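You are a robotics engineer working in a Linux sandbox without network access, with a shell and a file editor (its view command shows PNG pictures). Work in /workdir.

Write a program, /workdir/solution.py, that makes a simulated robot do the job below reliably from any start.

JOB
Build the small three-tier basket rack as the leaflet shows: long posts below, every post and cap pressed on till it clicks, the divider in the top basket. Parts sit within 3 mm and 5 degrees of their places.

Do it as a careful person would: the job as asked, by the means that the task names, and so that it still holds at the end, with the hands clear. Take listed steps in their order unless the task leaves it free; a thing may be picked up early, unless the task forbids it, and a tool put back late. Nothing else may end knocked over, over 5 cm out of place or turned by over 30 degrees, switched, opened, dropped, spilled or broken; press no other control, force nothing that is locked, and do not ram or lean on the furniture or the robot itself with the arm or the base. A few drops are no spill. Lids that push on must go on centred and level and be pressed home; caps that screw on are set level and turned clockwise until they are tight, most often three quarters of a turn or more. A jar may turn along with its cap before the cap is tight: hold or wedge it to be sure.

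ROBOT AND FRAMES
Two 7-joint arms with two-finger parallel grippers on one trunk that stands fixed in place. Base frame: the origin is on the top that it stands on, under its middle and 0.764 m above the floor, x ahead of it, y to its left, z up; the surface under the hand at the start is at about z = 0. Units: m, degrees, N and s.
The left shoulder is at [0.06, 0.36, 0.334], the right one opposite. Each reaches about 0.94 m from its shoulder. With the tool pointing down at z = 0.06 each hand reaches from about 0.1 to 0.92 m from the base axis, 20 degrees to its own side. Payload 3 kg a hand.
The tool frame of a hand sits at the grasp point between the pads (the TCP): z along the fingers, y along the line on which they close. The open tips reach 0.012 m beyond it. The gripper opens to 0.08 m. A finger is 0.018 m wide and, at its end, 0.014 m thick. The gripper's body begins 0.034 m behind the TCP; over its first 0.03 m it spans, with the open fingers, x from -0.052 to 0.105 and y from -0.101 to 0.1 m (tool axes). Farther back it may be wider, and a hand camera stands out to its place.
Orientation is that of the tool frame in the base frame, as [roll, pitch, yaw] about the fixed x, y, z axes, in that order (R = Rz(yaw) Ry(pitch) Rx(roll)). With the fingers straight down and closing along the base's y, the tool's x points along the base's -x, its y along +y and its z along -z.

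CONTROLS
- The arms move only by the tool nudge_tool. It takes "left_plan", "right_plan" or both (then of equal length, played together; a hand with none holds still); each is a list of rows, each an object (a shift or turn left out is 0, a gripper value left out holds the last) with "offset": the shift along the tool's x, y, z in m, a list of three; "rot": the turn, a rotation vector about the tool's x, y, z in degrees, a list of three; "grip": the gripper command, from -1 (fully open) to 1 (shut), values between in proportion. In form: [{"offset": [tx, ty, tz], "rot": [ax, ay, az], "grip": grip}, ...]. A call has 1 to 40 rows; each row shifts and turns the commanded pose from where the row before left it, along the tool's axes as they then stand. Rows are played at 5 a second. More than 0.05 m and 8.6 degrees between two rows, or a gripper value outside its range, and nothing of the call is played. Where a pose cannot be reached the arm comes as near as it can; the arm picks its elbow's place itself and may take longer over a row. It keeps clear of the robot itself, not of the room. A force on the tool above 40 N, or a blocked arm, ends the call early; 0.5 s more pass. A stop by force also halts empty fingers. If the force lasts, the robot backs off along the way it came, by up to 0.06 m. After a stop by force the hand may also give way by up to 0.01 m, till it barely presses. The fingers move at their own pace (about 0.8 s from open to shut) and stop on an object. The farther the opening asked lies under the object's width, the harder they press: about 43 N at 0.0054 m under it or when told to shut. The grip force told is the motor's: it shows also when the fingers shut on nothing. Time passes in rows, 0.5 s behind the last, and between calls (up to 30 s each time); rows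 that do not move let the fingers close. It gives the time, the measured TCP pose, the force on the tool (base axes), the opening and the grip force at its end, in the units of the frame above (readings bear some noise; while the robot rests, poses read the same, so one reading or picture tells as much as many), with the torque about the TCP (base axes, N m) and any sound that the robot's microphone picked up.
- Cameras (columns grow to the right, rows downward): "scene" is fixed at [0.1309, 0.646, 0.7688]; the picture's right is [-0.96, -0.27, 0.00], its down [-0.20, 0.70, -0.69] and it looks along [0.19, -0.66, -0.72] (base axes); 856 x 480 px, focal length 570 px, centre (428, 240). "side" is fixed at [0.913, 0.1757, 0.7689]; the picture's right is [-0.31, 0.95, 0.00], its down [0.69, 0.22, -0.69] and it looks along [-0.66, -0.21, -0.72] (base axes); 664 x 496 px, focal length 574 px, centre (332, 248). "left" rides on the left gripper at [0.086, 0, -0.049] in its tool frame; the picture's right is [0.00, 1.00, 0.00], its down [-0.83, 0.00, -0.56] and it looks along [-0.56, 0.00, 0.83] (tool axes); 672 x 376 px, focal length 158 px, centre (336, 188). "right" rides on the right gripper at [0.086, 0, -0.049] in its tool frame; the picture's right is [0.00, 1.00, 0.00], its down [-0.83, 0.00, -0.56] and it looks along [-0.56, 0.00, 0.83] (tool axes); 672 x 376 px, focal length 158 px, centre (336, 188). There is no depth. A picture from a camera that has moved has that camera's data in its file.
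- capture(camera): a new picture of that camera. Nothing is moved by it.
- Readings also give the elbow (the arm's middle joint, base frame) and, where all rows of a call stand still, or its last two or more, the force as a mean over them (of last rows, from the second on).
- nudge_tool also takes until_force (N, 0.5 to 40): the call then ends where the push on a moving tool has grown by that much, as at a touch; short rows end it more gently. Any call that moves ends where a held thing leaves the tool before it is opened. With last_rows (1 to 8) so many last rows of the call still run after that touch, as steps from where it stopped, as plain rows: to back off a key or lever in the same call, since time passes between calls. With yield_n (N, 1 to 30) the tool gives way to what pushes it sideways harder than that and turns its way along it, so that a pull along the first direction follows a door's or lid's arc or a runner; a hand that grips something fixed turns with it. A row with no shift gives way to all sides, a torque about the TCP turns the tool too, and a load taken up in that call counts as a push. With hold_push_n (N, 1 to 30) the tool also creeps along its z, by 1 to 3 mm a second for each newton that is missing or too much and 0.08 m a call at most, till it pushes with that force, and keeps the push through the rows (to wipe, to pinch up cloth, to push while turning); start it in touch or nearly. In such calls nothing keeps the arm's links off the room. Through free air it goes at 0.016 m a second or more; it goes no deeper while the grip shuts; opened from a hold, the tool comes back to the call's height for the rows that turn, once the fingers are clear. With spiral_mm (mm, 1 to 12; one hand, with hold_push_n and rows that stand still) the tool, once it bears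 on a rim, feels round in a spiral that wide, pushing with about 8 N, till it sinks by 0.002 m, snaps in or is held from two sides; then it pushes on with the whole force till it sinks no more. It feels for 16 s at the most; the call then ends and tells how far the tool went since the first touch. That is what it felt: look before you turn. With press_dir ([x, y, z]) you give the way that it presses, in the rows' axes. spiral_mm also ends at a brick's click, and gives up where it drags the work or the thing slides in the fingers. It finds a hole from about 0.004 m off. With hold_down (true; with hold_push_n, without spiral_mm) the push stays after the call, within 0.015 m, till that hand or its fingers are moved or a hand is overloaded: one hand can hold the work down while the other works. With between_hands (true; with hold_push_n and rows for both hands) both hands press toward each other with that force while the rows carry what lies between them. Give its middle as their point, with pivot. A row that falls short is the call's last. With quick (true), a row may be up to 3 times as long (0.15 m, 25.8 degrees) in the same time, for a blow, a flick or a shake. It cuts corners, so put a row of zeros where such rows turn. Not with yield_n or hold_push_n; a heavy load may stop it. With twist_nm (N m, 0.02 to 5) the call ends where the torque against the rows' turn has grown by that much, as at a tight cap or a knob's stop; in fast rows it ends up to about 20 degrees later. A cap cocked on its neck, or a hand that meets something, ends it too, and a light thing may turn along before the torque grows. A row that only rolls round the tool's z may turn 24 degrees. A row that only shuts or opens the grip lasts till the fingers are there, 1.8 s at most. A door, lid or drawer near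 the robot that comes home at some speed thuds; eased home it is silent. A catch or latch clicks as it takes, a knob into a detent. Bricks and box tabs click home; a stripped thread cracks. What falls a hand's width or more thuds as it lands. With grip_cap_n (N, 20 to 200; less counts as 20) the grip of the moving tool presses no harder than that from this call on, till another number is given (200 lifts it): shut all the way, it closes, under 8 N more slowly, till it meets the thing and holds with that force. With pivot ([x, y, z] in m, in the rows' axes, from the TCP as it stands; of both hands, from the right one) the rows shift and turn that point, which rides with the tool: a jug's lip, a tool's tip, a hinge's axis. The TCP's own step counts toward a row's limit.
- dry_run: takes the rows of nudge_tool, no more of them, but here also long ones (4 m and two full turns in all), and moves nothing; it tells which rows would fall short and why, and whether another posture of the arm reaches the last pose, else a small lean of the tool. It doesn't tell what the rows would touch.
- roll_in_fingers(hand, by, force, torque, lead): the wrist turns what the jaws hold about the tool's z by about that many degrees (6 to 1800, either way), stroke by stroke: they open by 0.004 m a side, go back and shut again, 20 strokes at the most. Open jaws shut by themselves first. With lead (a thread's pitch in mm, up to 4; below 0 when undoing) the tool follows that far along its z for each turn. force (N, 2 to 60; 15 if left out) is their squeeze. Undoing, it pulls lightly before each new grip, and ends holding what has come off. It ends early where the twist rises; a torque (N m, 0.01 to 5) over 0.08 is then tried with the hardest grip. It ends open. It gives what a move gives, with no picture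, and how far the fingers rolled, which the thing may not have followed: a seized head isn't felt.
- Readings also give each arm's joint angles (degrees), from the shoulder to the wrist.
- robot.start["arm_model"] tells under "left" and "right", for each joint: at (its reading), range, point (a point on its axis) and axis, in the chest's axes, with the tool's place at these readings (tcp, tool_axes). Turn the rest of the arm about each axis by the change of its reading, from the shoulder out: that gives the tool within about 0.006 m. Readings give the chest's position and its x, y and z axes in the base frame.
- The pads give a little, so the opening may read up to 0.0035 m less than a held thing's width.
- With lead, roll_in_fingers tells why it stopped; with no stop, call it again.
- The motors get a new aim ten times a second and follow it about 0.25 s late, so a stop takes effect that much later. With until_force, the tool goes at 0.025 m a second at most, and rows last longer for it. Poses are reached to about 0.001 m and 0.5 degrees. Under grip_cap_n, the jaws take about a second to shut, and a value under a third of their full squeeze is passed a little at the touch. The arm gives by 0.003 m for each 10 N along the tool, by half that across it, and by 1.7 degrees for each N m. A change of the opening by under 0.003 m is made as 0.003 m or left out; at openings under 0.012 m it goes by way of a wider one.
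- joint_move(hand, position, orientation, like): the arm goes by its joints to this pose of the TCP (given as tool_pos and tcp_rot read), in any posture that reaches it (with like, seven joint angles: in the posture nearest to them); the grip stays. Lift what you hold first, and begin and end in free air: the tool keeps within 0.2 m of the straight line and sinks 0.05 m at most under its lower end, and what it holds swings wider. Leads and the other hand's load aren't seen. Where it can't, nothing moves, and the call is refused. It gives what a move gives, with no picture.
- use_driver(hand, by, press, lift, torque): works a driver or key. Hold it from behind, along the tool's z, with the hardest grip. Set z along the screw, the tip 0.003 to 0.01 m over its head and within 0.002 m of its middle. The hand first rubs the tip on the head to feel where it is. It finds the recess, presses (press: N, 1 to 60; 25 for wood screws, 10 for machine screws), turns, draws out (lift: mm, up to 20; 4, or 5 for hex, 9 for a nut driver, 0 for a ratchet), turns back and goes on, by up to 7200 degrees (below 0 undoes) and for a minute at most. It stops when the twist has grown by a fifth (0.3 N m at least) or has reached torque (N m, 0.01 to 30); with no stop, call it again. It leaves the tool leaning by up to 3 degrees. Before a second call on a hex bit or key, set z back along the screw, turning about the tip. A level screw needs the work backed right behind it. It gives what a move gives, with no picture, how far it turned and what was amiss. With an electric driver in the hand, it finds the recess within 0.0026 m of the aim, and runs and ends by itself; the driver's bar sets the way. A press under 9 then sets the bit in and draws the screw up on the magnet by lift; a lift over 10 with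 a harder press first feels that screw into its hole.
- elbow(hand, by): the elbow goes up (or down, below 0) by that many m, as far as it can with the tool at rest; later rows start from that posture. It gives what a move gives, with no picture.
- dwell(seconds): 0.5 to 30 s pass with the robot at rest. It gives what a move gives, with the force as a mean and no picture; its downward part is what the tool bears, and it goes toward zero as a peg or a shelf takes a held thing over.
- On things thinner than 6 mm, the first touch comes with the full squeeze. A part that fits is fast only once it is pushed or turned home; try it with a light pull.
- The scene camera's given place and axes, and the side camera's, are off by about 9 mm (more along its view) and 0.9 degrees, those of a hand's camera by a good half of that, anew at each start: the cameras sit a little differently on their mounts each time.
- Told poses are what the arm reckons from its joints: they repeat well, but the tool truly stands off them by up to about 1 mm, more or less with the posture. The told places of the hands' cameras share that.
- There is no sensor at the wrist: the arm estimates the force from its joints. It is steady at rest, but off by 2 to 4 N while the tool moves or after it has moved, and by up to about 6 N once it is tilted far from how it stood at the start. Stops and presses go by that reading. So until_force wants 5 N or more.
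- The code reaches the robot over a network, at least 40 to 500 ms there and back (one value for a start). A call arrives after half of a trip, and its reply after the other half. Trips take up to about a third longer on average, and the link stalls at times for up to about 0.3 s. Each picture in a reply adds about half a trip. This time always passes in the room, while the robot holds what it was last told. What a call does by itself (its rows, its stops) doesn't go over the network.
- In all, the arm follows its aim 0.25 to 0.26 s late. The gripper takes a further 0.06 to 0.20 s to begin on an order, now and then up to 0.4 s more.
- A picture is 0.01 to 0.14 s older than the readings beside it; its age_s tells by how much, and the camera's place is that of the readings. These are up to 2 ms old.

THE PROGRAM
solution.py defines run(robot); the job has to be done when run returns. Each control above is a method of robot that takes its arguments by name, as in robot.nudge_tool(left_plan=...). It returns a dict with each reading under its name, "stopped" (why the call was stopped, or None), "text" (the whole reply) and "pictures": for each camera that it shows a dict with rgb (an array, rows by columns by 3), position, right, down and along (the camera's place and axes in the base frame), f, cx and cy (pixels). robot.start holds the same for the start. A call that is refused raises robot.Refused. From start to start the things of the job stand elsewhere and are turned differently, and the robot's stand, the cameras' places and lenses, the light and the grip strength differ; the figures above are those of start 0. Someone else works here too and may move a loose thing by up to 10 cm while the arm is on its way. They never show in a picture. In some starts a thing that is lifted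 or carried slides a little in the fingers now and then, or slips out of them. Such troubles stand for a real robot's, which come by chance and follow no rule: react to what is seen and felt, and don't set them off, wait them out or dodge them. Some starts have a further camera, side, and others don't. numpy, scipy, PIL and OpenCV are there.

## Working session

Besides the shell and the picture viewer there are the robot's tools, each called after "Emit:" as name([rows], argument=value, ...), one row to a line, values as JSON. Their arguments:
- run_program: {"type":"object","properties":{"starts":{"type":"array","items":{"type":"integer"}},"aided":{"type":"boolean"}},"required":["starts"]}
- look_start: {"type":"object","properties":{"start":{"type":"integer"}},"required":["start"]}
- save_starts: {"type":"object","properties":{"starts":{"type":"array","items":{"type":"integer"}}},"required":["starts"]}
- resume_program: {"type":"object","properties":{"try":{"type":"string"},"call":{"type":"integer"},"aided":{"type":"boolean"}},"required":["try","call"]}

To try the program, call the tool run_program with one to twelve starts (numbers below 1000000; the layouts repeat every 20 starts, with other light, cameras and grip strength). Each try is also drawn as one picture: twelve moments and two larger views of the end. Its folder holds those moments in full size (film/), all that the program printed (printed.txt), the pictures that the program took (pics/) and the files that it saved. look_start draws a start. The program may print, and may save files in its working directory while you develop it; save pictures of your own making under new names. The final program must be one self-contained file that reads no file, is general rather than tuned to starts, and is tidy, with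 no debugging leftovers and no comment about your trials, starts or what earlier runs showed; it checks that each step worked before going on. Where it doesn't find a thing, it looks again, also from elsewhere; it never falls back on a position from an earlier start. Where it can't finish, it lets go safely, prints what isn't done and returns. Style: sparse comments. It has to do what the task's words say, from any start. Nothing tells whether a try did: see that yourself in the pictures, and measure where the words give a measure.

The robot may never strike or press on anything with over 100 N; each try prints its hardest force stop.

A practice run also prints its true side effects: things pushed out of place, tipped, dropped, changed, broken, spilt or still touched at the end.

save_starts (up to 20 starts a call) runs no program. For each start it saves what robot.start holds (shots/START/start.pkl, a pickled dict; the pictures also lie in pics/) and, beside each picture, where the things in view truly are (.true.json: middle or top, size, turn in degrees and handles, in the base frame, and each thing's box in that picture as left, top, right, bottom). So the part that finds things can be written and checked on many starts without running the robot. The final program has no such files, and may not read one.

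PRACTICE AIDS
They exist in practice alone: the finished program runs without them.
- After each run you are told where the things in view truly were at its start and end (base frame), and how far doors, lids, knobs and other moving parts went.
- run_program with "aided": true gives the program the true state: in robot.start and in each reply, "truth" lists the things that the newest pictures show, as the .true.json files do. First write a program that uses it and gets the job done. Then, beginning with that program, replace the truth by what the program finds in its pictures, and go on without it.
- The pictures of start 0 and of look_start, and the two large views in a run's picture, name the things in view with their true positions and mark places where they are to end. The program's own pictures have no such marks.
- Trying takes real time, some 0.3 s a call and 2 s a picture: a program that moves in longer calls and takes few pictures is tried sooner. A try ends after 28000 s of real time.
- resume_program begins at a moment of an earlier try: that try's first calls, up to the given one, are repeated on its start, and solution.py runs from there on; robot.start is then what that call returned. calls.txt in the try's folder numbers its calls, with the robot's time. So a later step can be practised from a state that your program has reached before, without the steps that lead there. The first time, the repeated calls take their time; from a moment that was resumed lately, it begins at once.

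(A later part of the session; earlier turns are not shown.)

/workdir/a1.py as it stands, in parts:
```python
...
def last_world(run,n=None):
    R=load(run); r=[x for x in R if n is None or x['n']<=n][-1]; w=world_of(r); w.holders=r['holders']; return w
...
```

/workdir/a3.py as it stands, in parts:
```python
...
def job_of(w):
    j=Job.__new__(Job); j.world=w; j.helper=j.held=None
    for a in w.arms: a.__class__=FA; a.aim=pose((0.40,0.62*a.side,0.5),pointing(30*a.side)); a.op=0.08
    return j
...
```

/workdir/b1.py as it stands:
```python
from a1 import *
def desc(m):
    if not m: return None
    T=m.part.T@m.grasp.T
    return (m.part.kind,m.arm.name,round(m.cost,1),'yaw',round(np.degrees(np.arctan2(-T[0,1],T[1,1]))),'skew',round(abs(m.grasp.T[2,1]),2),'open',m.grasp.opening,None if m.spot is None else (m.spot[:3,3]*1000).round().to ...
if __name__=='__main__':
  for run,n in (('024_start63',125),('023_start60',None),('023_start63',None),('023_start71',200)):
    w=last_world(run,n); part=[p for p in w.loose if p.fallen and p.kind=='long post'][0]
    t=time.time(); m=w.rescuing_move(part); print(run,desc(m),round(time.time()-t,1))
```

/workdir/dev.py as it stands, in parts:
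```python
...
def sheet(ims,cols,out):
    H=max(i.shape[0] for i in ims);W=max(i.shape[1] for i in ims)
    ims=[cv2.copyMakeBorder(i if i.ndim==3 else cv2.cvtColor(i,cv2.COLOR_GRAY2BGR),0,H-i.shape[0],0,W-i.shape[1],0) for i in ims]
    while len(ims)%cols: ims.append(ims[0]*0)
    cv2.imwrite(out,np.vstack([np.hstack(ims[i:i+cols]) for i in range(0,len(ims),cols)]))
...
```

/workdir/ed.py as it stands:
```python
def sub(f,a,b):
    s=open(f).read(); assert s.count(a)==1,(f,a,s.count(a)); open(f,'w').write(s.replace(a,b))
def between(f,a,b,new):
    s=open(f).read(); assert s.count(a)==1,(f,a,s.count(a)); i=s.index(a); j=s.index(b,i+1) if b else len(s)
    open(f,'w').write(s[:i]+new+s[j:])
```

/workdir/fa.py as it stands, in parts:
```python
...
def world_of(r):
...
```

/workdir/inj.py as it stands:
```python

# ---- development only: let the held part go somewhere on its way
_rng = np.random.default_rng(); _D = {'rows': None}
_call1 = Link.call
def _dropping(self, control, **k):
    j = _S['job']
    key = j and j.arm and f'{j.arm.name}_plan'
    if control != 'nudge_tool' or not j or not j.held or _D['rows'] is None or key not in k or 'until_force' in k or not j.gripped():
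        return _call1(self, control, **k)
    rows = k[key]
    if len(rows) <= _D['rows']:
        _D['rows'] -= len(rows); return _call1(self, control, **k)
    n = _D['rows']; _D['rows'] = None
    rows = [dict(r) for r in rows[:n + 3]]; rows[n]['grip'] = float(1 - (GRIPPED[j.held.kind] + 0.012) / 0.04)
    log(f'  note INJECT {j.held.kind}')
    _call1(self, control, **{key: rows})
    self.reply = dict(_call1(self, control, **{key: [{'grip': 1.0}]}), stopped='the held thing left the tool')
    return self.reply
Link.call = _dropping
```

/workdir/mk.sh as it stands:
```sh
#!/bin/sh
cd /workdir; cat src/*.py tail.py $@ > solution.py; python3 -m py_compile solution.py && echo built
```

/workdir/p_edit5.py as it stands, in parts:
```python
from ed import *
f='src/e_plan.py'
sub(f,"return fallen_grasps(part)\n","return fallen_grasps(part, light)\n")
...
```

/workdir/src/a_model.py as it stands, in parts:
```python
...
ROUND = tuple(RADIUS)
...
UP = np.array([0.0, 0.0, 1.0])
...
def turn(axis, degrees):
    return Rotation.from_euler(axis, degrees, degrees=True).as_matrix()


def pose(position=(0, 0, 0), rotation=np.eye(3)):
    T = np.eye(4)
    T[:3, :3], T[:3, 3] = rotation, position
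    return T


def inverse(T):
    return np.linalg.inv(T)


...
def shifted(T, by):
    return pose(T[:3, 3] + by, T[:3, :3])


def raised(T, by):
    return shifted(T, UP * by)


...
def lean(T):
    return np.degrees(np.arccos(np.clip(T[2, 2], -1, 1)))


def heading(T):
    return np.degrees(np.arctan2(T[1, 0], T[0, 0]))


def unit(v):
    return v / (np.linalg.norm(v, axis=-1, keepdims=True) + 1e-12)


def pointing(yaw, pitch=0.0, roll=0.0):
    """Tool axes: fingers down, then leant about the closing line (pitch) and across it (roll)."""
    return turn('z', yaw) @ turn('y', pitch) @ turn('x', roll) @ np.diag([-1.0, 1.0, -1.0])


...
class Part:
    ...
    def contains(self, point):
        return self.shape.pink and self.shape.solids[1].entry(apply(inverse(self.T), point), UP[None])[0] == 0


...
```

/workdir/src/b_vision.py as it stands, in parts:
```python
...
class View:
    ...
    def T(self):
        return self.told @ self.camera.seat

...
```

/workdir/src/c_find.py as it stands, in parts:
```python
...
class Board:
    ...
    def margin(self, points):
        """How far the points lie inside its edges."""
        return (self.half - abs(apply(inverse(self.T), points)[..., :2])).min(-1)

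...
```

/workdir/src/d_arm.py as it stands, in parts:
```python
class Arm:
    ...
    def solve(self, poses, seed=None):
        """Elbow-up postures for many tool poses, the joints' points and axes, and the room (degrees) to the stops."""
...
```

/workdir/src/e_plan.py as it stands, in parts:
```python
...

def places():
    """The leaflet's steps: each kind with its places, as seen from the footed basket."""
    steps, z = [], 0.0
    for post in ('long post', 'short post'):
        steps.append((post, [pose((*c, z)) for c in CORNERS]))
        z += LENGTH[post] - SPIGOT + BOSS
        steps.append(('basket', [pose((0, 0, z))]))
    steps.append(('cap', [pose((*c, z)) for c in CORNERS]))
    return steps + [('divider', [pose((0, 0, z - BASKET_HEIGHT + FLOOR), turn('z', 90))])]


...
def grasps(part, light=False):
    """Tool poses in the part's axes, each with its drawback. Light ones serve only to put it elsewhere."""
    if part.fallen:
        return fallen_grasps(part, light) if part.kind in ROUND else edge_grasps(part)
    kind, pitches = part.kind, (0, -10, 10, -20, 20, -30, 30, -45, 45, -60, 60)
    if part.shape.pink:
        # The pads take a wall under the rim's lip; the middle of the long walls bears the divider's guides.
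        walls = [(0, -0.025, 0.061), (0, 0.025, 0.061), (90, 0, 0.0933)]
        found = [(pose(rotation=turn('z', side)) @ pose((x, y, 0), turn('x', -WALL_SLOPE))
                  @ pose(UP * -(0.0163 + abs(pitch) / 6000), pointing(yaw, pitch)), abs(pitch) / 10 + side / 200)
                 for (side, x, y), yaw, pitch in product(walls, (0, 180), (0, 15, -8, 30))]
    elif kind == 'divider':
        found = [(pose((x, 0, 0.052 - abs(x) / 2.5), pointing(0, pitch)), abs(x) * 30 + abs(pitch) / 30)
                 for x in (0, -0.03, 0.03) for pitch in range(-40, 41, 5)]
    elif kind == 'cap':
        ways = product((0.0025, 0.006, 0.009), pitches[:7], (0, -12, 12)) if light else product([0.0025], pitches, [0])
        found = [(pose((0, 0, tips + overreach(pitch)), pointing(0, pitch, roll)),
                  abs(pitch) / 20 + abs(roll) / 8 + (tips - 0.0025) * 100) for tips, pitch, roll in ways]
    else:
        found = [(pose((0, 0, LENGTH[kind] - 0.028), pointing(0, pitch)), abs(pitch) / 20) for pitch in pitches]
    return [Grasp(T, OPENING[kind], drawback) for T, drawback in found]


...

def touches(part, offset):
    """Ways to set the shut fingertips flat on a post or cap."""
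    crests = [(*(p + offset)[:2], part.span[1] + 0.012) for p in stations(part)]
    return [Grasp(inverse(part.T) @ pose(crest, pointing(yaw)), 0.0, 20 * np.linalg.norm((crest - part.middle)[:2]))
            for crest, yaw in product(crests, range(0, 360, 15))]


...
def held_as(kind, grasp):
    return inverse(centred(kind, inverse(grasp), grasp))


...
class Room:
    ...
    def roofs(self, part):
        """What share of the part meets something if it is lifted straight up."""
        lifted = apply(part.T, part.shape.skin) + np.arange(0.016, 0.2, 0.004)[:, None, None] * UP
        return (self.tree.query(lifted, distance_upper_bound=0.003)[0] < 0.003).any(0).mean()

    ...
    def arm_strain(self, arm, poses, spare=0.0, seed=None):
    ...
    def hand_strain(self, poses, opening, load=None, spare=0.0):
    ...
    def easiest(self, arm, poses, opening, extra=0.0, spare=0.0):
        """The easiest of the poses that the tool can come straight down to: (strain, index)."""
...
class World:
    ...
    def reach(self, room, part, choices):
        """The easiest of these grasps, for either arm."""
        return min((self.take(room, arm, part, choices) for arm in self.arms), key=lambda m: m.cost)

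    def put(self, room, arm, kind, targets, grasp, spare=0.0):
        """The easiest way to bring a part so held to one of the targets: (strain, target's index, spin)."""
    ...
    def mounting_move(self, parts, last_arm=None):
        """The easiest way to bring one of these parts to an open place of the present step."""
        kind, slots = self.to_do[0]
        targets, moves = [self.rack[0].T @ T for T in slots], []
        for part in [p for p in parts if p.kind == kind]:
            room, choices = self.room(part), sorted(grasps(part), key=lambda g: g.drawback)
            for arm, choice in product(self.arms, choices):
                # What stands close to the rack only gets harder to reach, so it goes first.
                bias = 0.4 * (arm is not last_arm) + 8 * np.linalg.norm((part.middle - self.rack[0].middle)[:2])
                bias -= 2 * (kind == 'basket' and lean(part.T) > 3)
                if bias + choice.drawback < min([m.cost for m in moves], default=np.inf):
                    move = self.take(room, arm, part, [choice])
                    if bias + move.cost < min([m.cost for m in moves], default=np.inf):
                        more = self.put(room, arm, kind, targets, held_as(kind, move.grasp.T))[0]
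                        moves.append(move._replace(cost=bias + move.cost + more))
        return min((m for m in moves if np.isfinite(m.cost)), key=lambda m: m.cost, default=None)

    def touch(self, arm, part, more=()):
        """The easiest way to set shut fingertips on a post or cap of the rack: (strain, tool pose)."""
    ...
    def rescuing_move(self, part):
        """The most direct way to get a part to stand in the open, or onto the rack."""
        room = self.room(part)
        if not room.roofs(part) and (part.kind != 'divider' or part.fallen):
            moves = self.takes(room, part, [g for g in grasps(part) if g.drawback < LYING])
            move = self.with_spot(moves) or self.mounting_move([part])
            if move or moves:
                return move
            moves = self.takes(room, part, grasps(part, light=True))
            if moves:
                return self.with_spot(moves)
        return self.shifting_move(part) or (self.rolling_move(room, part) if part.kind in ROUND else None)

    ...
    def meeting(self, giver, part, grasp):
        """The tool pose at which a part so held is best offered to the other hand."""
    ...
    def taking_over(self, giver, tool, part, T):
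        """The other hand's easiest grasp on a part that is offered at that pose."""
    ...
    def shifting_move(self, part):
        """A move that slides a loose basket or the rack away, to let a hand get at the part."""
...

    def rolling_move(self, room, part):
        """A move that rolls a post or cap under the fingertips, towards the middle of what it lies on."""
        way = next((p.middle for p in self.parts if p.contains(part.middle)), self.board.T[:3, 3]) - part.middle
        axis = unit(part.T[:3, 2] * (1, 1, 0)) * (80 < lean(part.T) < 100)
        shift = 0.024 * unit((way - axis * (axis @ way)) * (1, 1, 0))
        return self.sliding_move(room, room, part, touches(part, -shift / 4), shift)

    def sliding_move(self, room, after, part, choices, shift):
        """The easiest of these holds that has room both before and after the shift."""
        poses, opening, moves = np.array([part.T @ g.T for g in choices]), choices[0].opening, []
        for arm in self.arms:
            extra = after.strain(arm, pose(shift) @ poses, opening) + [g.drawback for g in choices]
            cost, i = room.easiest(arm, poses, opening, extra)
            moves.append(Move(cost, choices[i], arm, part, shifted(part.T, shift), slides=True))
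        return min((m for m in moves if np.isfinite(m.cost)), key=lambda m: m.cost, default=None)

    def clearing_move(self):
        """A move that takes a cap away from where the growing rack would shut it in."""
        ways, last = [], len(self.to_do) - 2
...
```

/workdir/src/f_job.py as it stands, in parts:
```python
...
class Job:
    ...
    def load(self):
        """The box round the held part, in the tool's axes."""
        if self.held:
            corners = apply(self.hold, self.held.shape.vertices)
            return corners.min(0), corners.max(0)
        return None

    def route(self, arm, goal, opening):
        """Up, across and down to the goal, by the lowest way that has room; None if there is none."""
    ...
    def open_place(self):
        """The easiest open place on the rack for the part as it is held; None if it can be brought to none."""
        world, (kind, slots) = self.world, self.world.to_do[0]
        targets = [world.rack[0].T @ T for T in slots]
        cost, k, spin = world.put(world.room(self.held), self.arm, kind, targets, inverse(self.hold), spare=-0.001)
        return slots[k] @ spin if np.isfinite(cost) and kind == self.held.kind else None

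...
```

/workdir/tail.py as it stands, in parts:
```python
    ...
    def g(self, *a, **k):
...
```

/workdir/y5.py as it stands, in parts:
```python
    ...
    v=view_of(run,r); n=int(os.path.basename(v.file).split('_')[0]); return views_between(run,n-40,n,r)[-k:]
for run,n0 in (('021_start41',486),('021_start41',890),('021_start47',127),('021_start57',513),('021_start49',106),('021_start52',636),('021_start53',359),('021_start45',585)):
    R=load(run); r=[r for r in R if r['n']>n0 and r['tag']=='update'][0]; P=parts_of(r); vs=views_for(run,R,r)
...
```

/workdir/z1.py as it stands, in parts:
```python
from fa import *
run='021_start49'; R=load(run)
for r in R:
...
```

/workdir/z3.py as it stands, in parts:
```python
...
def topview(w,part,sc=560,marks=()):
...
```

```bash
cd /workdir; cat ed.py; grep -n "divider" runs/025_start77/log.txt | tail -8 | cut -c1-300; cat > e5.py <<'EOF'
from ed import *
sub('src/e_plan.py','''        return self.shifting_move(part) or (self.rolling_move(room, part) if part.kind in ROUND else None)''',
'''        return self.shifting_move(part) or (self.rolling_move(room, part) if part.kind in ROUND or part.fallen else None)''')
sub('src/e_plan.py','''        """A move that rolls a post or cap under the fingertips, towards the middle of what it lies on."""
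        way = next((p.middle for p in self.parts if p.contains(part.middle)), self.board.T[:3, 3]) - part.middle
        axis = unit(part.T[:3, 2] * (1, 1, 0)) * (80 < lean(part.T) < 100)
        shift = 0.024 * unit((way - axis * (axis @ way)) * (1, 1, 0))
        return self.sliding_move(room, room, part, touches(part, -shift / 4), shift)''',
'''        """A move that rolls or drags a part under the fingertips, towards the middle of what it lies on."""
        way = next((p.middle for p in self.parts if p.contains(part.middle)), self.board.T[:3, 3]) - part.middle
        rolls = part.kind in ROUND
        axis = unit(part.T[:3, 2] * (1, 1, 0)) * (rolls and 80 < lean(part.T) < 100)
        shift = (0.024 if rolls else 0.05) * unit((way - axis * (axis @ way)) * (1, 1, 0))
        return self.sliding_move(room, room, part, touches(part, -shift / 4 * rolls), shift)''')
EOF
python3 e5.py; ./mk.sh; cat > b5.py <<'EOF'
from b1 import *
from a3 import job_of
w=last_world('025_start77',1100); part=[p for p in w.loose if p.kind=='divider'][0]
T0=part.T
for k in range(3):
    t=time.time(); m=w.rescuing_move(part); print(desc(m),m and m.slides,time.time()-t)
    if not m or not m.slides: break
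    part.T=m.spot
if m and not m.slides:
    j=job_of(w); giver=m.arm; g=held_as(part.kind,m.grasp.T); T=part.T@m.grasp.T
    t=time.time()
    A=w.meeting(giver,part,g)
    P=A@inverse(g); giver.op=0.039; m2=w.taking_over(giver,A,part,P); B=P@m2.grasp.T
    giver.aim=raised(T,0.03); j.arm=giver; j.held=part; j.hold=inverse(g); r1=j.route(giver,A,0.039); giver.aim=A
    was=part.T; part.T=P; j.arm,j.helper,j.held=m2.arm,giver,None; r2=j.route(m2.arm,raised(B,0.06),0.016); m2.arm.aim=B; m2.arm.op=0.003
    j.held=part; j.hold=inverse(m2.grasp.T); giver.aim=A@pose(UP*-0.08); r3=j.route(giver,pose((0.40,0.62*giver.side,0.5),pointing(30*giver.side)),0.064)
    print(giver.name,'A',A.round(2),giver.solve([A])[0][0].round(),'B',B.round(2),round(m2.cost,1),'lean',round(lean(P)),[r and len(r) for r in (r1,r2,r3)],f'{time.time()-t:.0f}s')
    print('open place', j.open_place() is not None)
EOF
python3 b5.py 0
```

```text
def sub(f,a,b):
    s=open(f).read(); assert s.count(a)==1,(f,a,s.count(a)); open(f,'w').write(s.replace(a,b))
def between(f,a,b,new):
    s=open(f).read(); assert s.count(a)==1,(f,a,s.count(a)); i=s.index(a); j=s.index(b,i+1) if b else len(s)
    open(f,'w').write(s[:i]+new+s[j:])
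1453:  note lies [('divider', [463, -296, 12], 90)]
1454:  truth divider est [ 462.9 -295.8   12.1] axis [0.97 0.23 0.  ] true [ 463. -295.   11.] {'yaw': -18.0, 'tilt': 90}
1481:  note lies [('divider', [463, -296, 12], 90)]
1482:  truth divider est [ 462.8 -295.5   12. ] axis [0.97 0.23 0.  ] true [ 463. -295.   11.] {'yaw': -18.0, 'tilt': 90}
1507:  note lies [('divider', [463, -296, 12], 90)]
1508:  truth divider est [ 463.  -295.7   11.9] axis [0.97 0.23 0.  ] true [ 463. -295.   11.] {'yaw': -18.0, 'tilt': 90}
1534:  note lies [('divider', [463, -296, 12], 90)]
1535:  truth divider est [ 462.9 -295.7   11.9] axis [0.97 0.23 0.  ] true [ 463. -295.   11.] {'yaw': -18.0, 'tilt': 90}
built
None None 0.2124178409576416
```

```bash
cd /workdir; cat z3.py | head -30; cat > b6.py <<'EOF'
from b1 import *
w=last_world('025_start77',1100); part=[p for p in w.loose if p.kind=='divider'][0]
room=w.room(part)
gs=touches(part,np.zeros(3)); poses=np.array([part.T@g.T for g in gs])
print(poses[0].round(3)); print(room.hand_strain(poses,0.0)[:24]); print(room.arm_strain(w.arms[1],poses)[:24])
print(w.board.T.round(3),w.board.half,w.board.leaflet.round(3))
print(w.rolling_move(room,part))
EOF
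python3 b6.py 0
```

```text
from y3 import *
def topview(w,part,sc=560,marks=()):
    im=np.full((int(0.55*sc),int(0.86*sc),3),235,np.uint8)
    P=lambda p:np.c_[(0.43-p[:,1])*sc,(0.6-p[:,0])*sc].round().astype(np.int32)
    cv2.fillConvexPoly(im,cv2.convexHull(P(w.board.top)),(120,170,205))
    cv2.polylines(im,[P(apply(w.board.leaflet,[(0,-0.2,0),(0,0.2,0)]))],False,(0,0,0),1)
    for h in w.holders: cv2.fillConvexPoly(im,cv2.convexHull(P(h)),(90,90,90))
    for p in sorted(w.parts,key=lambda p:p.span[1]):
        for h in p.hulls[:2]:
            cv2.fillConvexPoly(im,cv2.convexHull(P(h)),(0,160,0) if p is part else ((90,30,190) if p in w.rack else (140,90,230)) if p.shape.pink else (255,255,255))
    for h in part.hulls: cv2.fillConvexPoly(im,cv2.convexHull(P(h)),(0,160,0))
    for c in COLUMNS[:40],COLUMNS[len(COLUMNS)//2:][:40]: cv2.polylines(im,[P(c)],True,(0,0,0),1)
    return im
if __name__=='__main__':
  ims=[]
  for kind,N,pick in (('long post',8,(0,1,3,5,6,7)),('short post',8,(0,4,7))):
    S=list(states(kind))
    for n in range(N):
        w,part=scenario(kind,S)
        if n in pick: ims.append(topview(w,part))
  sheet(ims,3,'v/z3.png')
[[-1.    0.   -0.    0.45]
 [-0.    1.    0.   -0.3 ]
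 [ 0.    0.   -1.    0.03]
 [ 0.    0.    0.    1.  ]]
[0.   0.   0.   0.09 0.65  inf  inf  inf 0.58 0.56  inf  inf  inf  inf  inf 0.44 0.65  inf  inf  inf 0.58 0.09 0.   0.  ]
[1.69 1.67 1.65 1.65 1.65 1.65 1.66 1.68 1.71 1.74 1.78 1.83 1.89 1.95 2.45  inf  inf  inf 2.   1.91 1.85 1.8  1.76 1.72]
[[ 1.    0.01  0.    0.34]
 [-0.01  1.   -0.   -0.07]
 [-0.    0.    1.    0.01]
 [ 0.    0.    0.    1.  ]] [0.17 0.38] [[ 0.88 -0.    0.47  0.54]
 [ 0.    1.    0.   -0.07]
 [-0.47  0.    0.88  0.  ]
 [ 0.    0.    0.    1.  ]]
None
```

```bash
cd /workdir; cat >> b6.py <<'EOF'
a=w.arms[1]
print(room.easiest(a,poses,0.0))
sh=0.05*unit((w.board.T[:3,3]-part.middle)*(1,1,0))
print(room.hand_strain(pose(sh)@poses,0.0)[:24]); print(room.arm_strain(a,pose(sh)@poses)[:24])
sheet([topview(w,part,900)],1,'v/t.png')
EOF
python3 b6.py 0 | tail -3
```

```text
(np.float64(1.6543639151491547), np.int64(2))
[0.02  inf  inf  inf 0.93 0.   0.   0.   0.   0.   0.01 0.19 0.7   inf  inf  inf  inf 0.02 0.   0.66  inf  inf 0.08 0.  ]
[inf inf inf inf inf inf inf inf inf inf inf inf inf inf inf inf inf inf inf inf inf inf inf inf]
```

View /workdir/v/t.png

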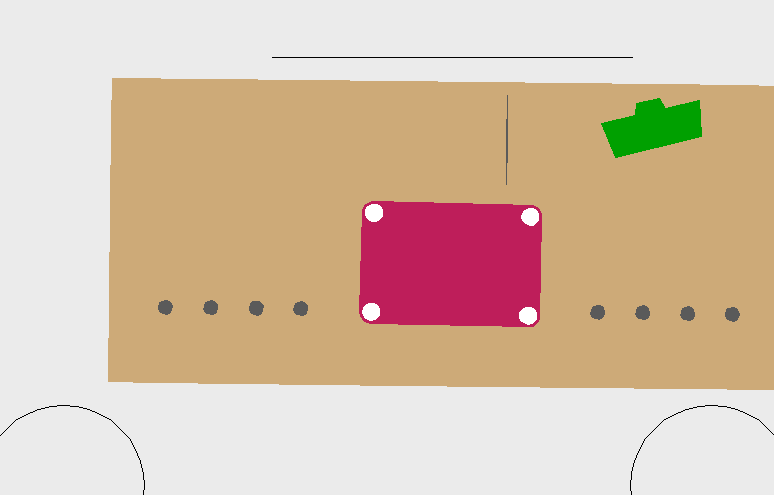

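```bash
cd /workdir; cat > e5.py <<'EOF'
from ed import *
between('src/e_plan.py','    def rolling_move(self, room, part):','    def sliding_move(','''    def rolling_move(self, room, part):
        """A move that rolls a post or cap under the fingertips, towards the middle of what it lies on."""
        way = next((p.middle for p in self.parts if p.contains(part.middle)), self.board.T[:3, 3]) - part.middle
        axis = unit(part.T[:3, 2] * (1, 1, 0)) * (80 < lean(part.T) < 100)
        shift = 0.024 * unit((way - axis * (axis @ way)) * (1, 1, 0))
        return self.sliding_move(room, room, part, touches(part, -shift / 4), shift)

    def skidding_move(self, room, part):
        """A move that draws the flat divider along under the fingertips, to where it can be pinched."""
        moves, shifts = [], [length * turn('z', yaw)[:, 0] for length in (0.04, 0.08) for yaw in range(0, 360, 30)]
        for shift in shifts:
            there = Part(part.kind, shifted(part.T, shift))
            if self.board.margin(np.vstack(there.hulls)).min() > 0.01 and not room.roofs(there):
                more, move = self.reach(room, there, grasps(there)).cost, self.sliding_move(room, room, part, touches(part), shift)
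                moves += [move._replace(cost=move.cost + more + 20 * np.linalg.norm(shift))] if move else []
        return cheapest(moves)

''')
sub('src/e_plan.py','''        return self.shifting_move(part) or (self.rolling_move(room, part) if part.kind in ROUND or part.fallen else None)''',
'''        coax = self.rolling_move if part.kind in ROUND else self.skidding_move if part.fallen else lambda *_: None
        return self.shifting_move(part) or coax(room, part)''')
sub('src/e_plan.py','''def touches(part, offset):
    """Ways to set the shut fingertips flat on a post or cap."""''','''def touches(part, offset=0.0):
    """Ways to set the shut fingertips flat on a part that lies."""''')
sub('src/e_plan.py','''        return min((m for m in moves if np.isfinite(m.cost)), key=lambda m: m.cost, default=None)

    def touch(''','''        return cheapest(moves)

    def touch(''')
sub('src/e_plan.py','''        return min((m for m in moves if np.isfinite(m.cost)), key=lambda m: m.cost, default=None)

    def clearing''','''        return cheapest(moves)

    def clearing''')
sub('src/e_plan.py','''def places():''','''def cheapest(moves):
    return min((m for m in moves if np.isfinite(m.cost)), key=lambda m: m.cost, default=None)


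def places():''')
EOF
python3 e5.py; ./mk.sh; python3 b5.py 0
```

```text
built
('divider', 'right', np.float64(4.1), 'yaw', 30, 'skew', np.float64(0.28), 'open', 0.0, [403.0, -321.0, 12.0], [463.0, -295.0, 12.0]) True 2.746002435684204
('divider', 'right', np.float64(0.5), 'yaw', 103, 'skew', np.float64(1.0), 'open', 0.052000000000000005, [403.0, -321.0, 12.0], [428.0, -315.0, 12.0]) False 0.061753034591674805
right A [[-0.71 -0.    0.71  0.4 ]
 [-0.71  0.   -0.71 -0.  ]
 [ 0.   -1.   -0.    0.38]
 [ 0.    0.    0.    1.  ]] [ 43.  12.  31. 120. -75. 115.  45.] B [[ 0.64  0.71 -0.3   0.46]
 [ 0.64 -0.71 -0.3   0.04]
 [-0.42  0.   -0.91  0.4 ]
 [ 0.    0.    0.    1.  ]] 2.0 lean 0 [3, 3, 4] 4s
open place False
```

```bash
cd /workdir; cat > b6.py <<'EOF'
from b1 import *
for run in ('025_start77','021_start40','021_start41','021_start42','021_start43','021_start45','021_start47','021_start49','021_start52','021_start53','021_start56','021_start57','021_start58'):
    try: R=load(run)
    except Exception as e: continue
    R=[r for r in R if r['to_do'] and r['to_do'][0][0]=='divider' and r['to_do'][0][1]]
    if not R: continue
    w=world_of(R[0]); w.holders=R[0].get('holders',[]); part=[p for p in w.parts if p.kind=='divider'][0]
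    room=w.room(part); T=[w.rack[0].T@w.to_do[0][1][0]]
    print(run,(w.rack[0].middle*1000).round(),round(heading(w.rack[0].T)))
    for a in w.arms:
        print('  ',a.name,[round(float(w.put(room,a,'divider',T,pose((0,0,0.052),pointing(0,p)),-0.001)[0]),1) for p in (0,5,10,15,20,25,30,40)])
EOF
python3 b6.py 0; ls runs | grep 021
```

```text
025_start77 [307. -70.  44.] 89
   left [0.2, 0.2, 0.2, 0.2, 0.2, 0.2, 0.2, 0.8]
   right [0.4, 0.3, 0.3, 0.2, 0.2, 0.2, 0.2, 0.8]
021_start40 [311.  20.  44.] 92
   left [0.2, 0.2, 0.2, 0.3, 0.3, 0.3, 0.4, 1.0]
   right [0.2, 0.1, 0.1, 0.1, 0.1, 0.2, 0.2, 0.8]
021_start42 [299.  17.  44.] 89
   left [0.2, 0.2, 0.3, 0.3, 0.3, 0.4, 0.4, 1.0]
   right [0.1, 0.1, 0.1, 0.1, 0.1, 0.1, 0.2, 0.9]
021_start43 [267.  62.  44.] 90
   left [0.5, 0.6, 0.7, 0.6, 0.5, 0.5, 0.5, 1.1]
   right [0.1, 0.1, 0.1, 0.2, 0.4, 0.5, 0.5, 1.1]
021_start52 [313.  18.  45.] 90
   left [0.3, 0.3, 0.3, 0.4, 0.4, 0.4, 0.4, 1.0]
   right [0.2, 0.2, 0.2, 0.2, 0.2, 0.2, 0.2, 0.8]
021_start53 [310. -66.  43.] 88
   left [0.1, 0.1, 0.1, 0.1, 0.1, 0.1, 0.1, 0.6]
   right [0.3, 0.4, 0.5, 0.5, 0.5, 0.5, 0.5, 1.1]
021_start56 [269. -29.  43.] 87
   left [0.2, 0.2, 0.2, 0.4, 0.4, 0.4, 0.4, 1.0]
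   right [0.4, 0.5, 0.5, 0.4, 0.4, 0.4, 0.4, 1.0]
021_start58 [310.  67.  44.] 90
   left [0.4, 0.3, 0.3, 0.2, 0.2, 0.2, 0.2, 0.8]
   right [0.3, 0.3, 0.2, 0.2, 0.2, 0.2, 0.2, 0.8]
021_start40
021_start41
021_start42
021_start43
021_start45
021_start47
021_start49
021_start52
021_start53
021_start56
021_start57
021_start58
```

```bash
cd /workdir; cat > b6.py <<'EOF'
from b1 import *
for run in ('025_start77','021_start43'):
    R=load(run)
    R=[r for r in R if r['to_do'] and r['to_do'][0][0]=='divider' and r['to_do'][0][1]]
    w=world_of(R[0]); w.holders=R[0].get('holders',[]); part=[p for p in w.parts if p.kind=='divider'][0]
    room=w.room(part); T=[w.rack[0].T@w.to_do[0][1][0]]
    for a in w.arms:
      for x in (-0.03,0.03):
        print('  ',a.name,x,[round(float(w.put(room,a,'divider',T,pose((x,0,0.040),pointing(0,p)),-0.001)[0]),1) for p in range(-30,31,5)])
EOF
python3 b6.py 0; echo "print(m2.grasp.T.round(3), g.round(3))" >> b5.py; python3 b5.py 0 | tail -8
```

```text
   left -0.03 [inf, inf, inf, 1.0, 0.8, 0.6, 0.4, 0.3, 0.1, 0.1, 0.1, 0.0, 0.1]
   left 0.03 [inf, 1.5, 0.8, 0.5, 0.6, 0.7, 0.8, 1.0, 1.2, 1.3, inf, inf, inf]
   right -0.03 [inf, inf, inf, 1.1, 0.9, 0.7, 0.6, 0.5, 0.4, 0.3, 0.2, 0.1, 0.2]
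   right 0.03 [inf, 1.5, 0.9, 0.7, 0.8, 0.9, 1.0, 1.1, 1.3, 1.4, inf, inf, inf]
   left -0.03 [inf, inf, inf, 1.2, 1.0, 0.8, 0.7, 0.6, 0.5, 0.4, 0.3, 0.2, 0.2]
   left 0.03 [inf, 1.6, 1.0, 0.8, 0.9, 1.1, 1.1, 1.2, 1.3, 1.5, inf, inf, inf]
   right -0.03 [inf, inf, inf, 1.1, 0.8, 0.6, 0.4, 0.3, 0.1, 0.1, 0.0, 0.1, 0.1]
   right 0.03 [inf, 1.5, 0.8, 0.5, 0.6, 0.7, 0.9, 1.0, 1.3, 1.5, inf, inf, inf]
open place False
[[ 0.91 -0.   -0.42  0.03]
 [-0.   -1.    0.   -0.  ]
 [-0.42  0.   -0.91  0.04]
 [ 0.    0.    0.    1.  ]] [[-1.   -0.   -0.   -0.04]
 [-0.    0.   -1.    0.01]
 [-0.   -1.   -0.    0.02]
 [ 0.    0.    0.    1.  ]]
```

```bash
cd /workdir; python3 - <<'EOF'
from ed import *
sub('src/e_plan.py',"for x in (0, -0.03, 0.03) for pitch in range(-40, 41, 5)]","for x in (0, -0.03, 0.03) for pitch in range(-40, 41, 5) if x * pitch < 0.4]")
EOF
./mk.sh; python3 b5.py 0; python3 a3.py 0
```

```text
built
('divider', 'right', np.float64(4.1), 'yaw', 30, 'skew', np.float64(0.28), 'open', 0.0, [403.0, -321.0, 12.0], [463.0, -295.0, 12.0]) True 3.0677237510681152
('divider', 'right', np.float64(0.5), 'yaw', 103, 'skew', np.float64(1.0), 'open', 0.052000000000000005, [403.0, -321.0, 12.0], [428.0, -315.0, 12.0]) False 0.051980018615722656
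right A [[-0.71 -0.    0.71  0.4 ]
 [-0.71  0.   -0.71 -0.  ]
 [ 0.   -1.   -0.    0.38]
 [ 0.    0.    0.    1.  ]] [ 43.  12.  31. 120. -75. 115.  45.] B [[ 0.7   0.71 -0.12  0.46]
 [ 0.7  -0.71 -0.12  0.04]
 [-0.17  0.   -0.98  0.4 ]
 [ 0.    0.    0.    1.  ]] 3.0 lean 0 [3, 3, None] 4s
open place True
[[ 0.98 -0.   -0.17  0.03]
 [-0.   -1.    0.   -0.  ]
 [-0.17  0.   -0.98  0.04]
 [ 0.    0.    0.    1.  ]] [[-1.   -0.   -0.   -0.04]
 [-0.    0.   -1.    0.01]
 [-0.   -1.   -0.    0.02]
 [ 0.    0.    0.    1.  ]]
023_start60 right 1.0282148736248264 -0.016000523090196922 24.135722160339355
left 0 -25 A [400. 200. 185.] (-105, -75) [  19.    9.  -22.  148.   69.   86. -158.] B (75, -40) 0.3 lean 40 [None, 3, 3] 5s
left 0 0 A [400.   0. 235.] (-105, -60) [  57.   -0.  -25.  143.   83.   56. -136.] B (66, -30) 0.3 lean 30 [3, 3, 3] 3s
left 0 30 the hands cannot meet
left 180 -25 the hands cannot meet
left 180 0 A [400. 200. 185.] (75, 75) [ 19.   9. -22. 148.  69.  86.  22.] B (85, -45) 1.9 lean 15 [3, 3, 3] 4s
left 180 30 A [400. 200. 235.] (75, 90) [ 20.  10. -28. 146.  71. 103.  21.] B (84, -30) 0.1 lean 30 [3, 3, 3] 2s
right 0 -25 A [400. -80. 235.] (105, -75) [  52.    1.  -37.  148.   83.   78. -148.] B (-75, -40) 0.3 lean 40 [3, 3, 3] 2s
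right 0 0 A [400.  -0. 235.] (105, -60) [  57.   -0.  -25.  143.   83.   56. -136.] B (-66, -30) 0.3 lean 30 [3, 3, 3] 3s
right 0 30 the hands cannot meet
right 180 -25 the hands cannot meet
right 180 0 A [ 400. -200.  185.] (-75, 75) [ 19.   9. -22. 148.  69.  86.  22.] B (-94, -44) 2.0 lean 15 [3, 3, 3] 4s
right 180 30 A [ 400. -200.  235.] (-75, 75) [ 20.  -1. -24. 150.  66.  86.  29.] B (-75, -45) 0.3 lean 45 [3, 3, 3] 2s
023_start63 right 2.167547063309814 0.01000001792713573 1.605309009552002
left 0 -25 A [400. 200. 185.] (-105, -75) [  19.    9.  -22.  148.   69.   86. -158.] B (75, -40) 0.3 lean 40 [None, 3, 3] 5s
left 0 0 A [400.   0. 235.] (-105, -60) [  57.   -0.  -25.  143.   83.   56. -136.] B (66, -30) 0.3 lean 30 [3, 3, 3] 3s
left 0 30 the hands cannot meet
left 180 -25 the hands cannot meet
left 180 0 A [400. 200. 185.] (75, 75) [ 19.   9. -22. 148.  69.  86.  22.] B (85, -45) 1.9 lean 15 [3, 3, 3] 3s
left 180 30 A [400. 200. 235.] (75, 90) [ 20.  10. -28. 146.  71. 103.  21.] B (84, -30) 0.1 lean 30 [3, 3, 3] 2s
right 0 -25 A [400. -80. 235.] (105, -75) [  52.    1.  -37.  148.   83.   78. -148.] B (-75, -40) 0.3 lean 40 [3, 3, 3] 2s
right 0 0 A [400.  -0. 235.] (105, -60) [  57.   -0.  -25.  143.   83.   56. -136.] B (-66, -30) 0.3 lean 30 [3, 3, 3] 3s
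right 0 30 the hands cannot meet
right 180 -25 the hands cannot meet
right 180 0 A [ 400. -200.  185.] (-75, 75) [ 19.   9. -22. 148.  69.  86.  22.] B (-94, -44) 2.0 lean 15 [3, 3, 3] 4s
right 180 30 A [ 400. -200.  235.] (-75, 75) [ 20.  -1. -24. 150.  66.  86.  29.] B (-75, -45) 0.3 lean 45 [3, 3, 3] 2s
```

```bash
cd /workdir; cp -r src src_bak_ctx10; cat > cfg.py <<'EOF'
DROPS = {('divider', False): (1,)} if _rng.random() < 0.67 else {}
ROWS = {'basket': (0, 30), 'short post': (0, 18), 'cap': (0, 20), 'divider': (0, 18), 'long post': (0, 16)}
FORCE = lambda j: None
STOP = lambda j: False
_S['limit'] = 2100
EOF
python3 chk.py | grep -v "unused local"; ./mk.sh inj.py inj2.py cfg.py
```

```text
undefined experiment in run
undefined STATE in run
unused globals ['Shape', '_log', '_views']
unused methods []
unknown attrs ['_replace', 'cost', 'grasp']
built
```

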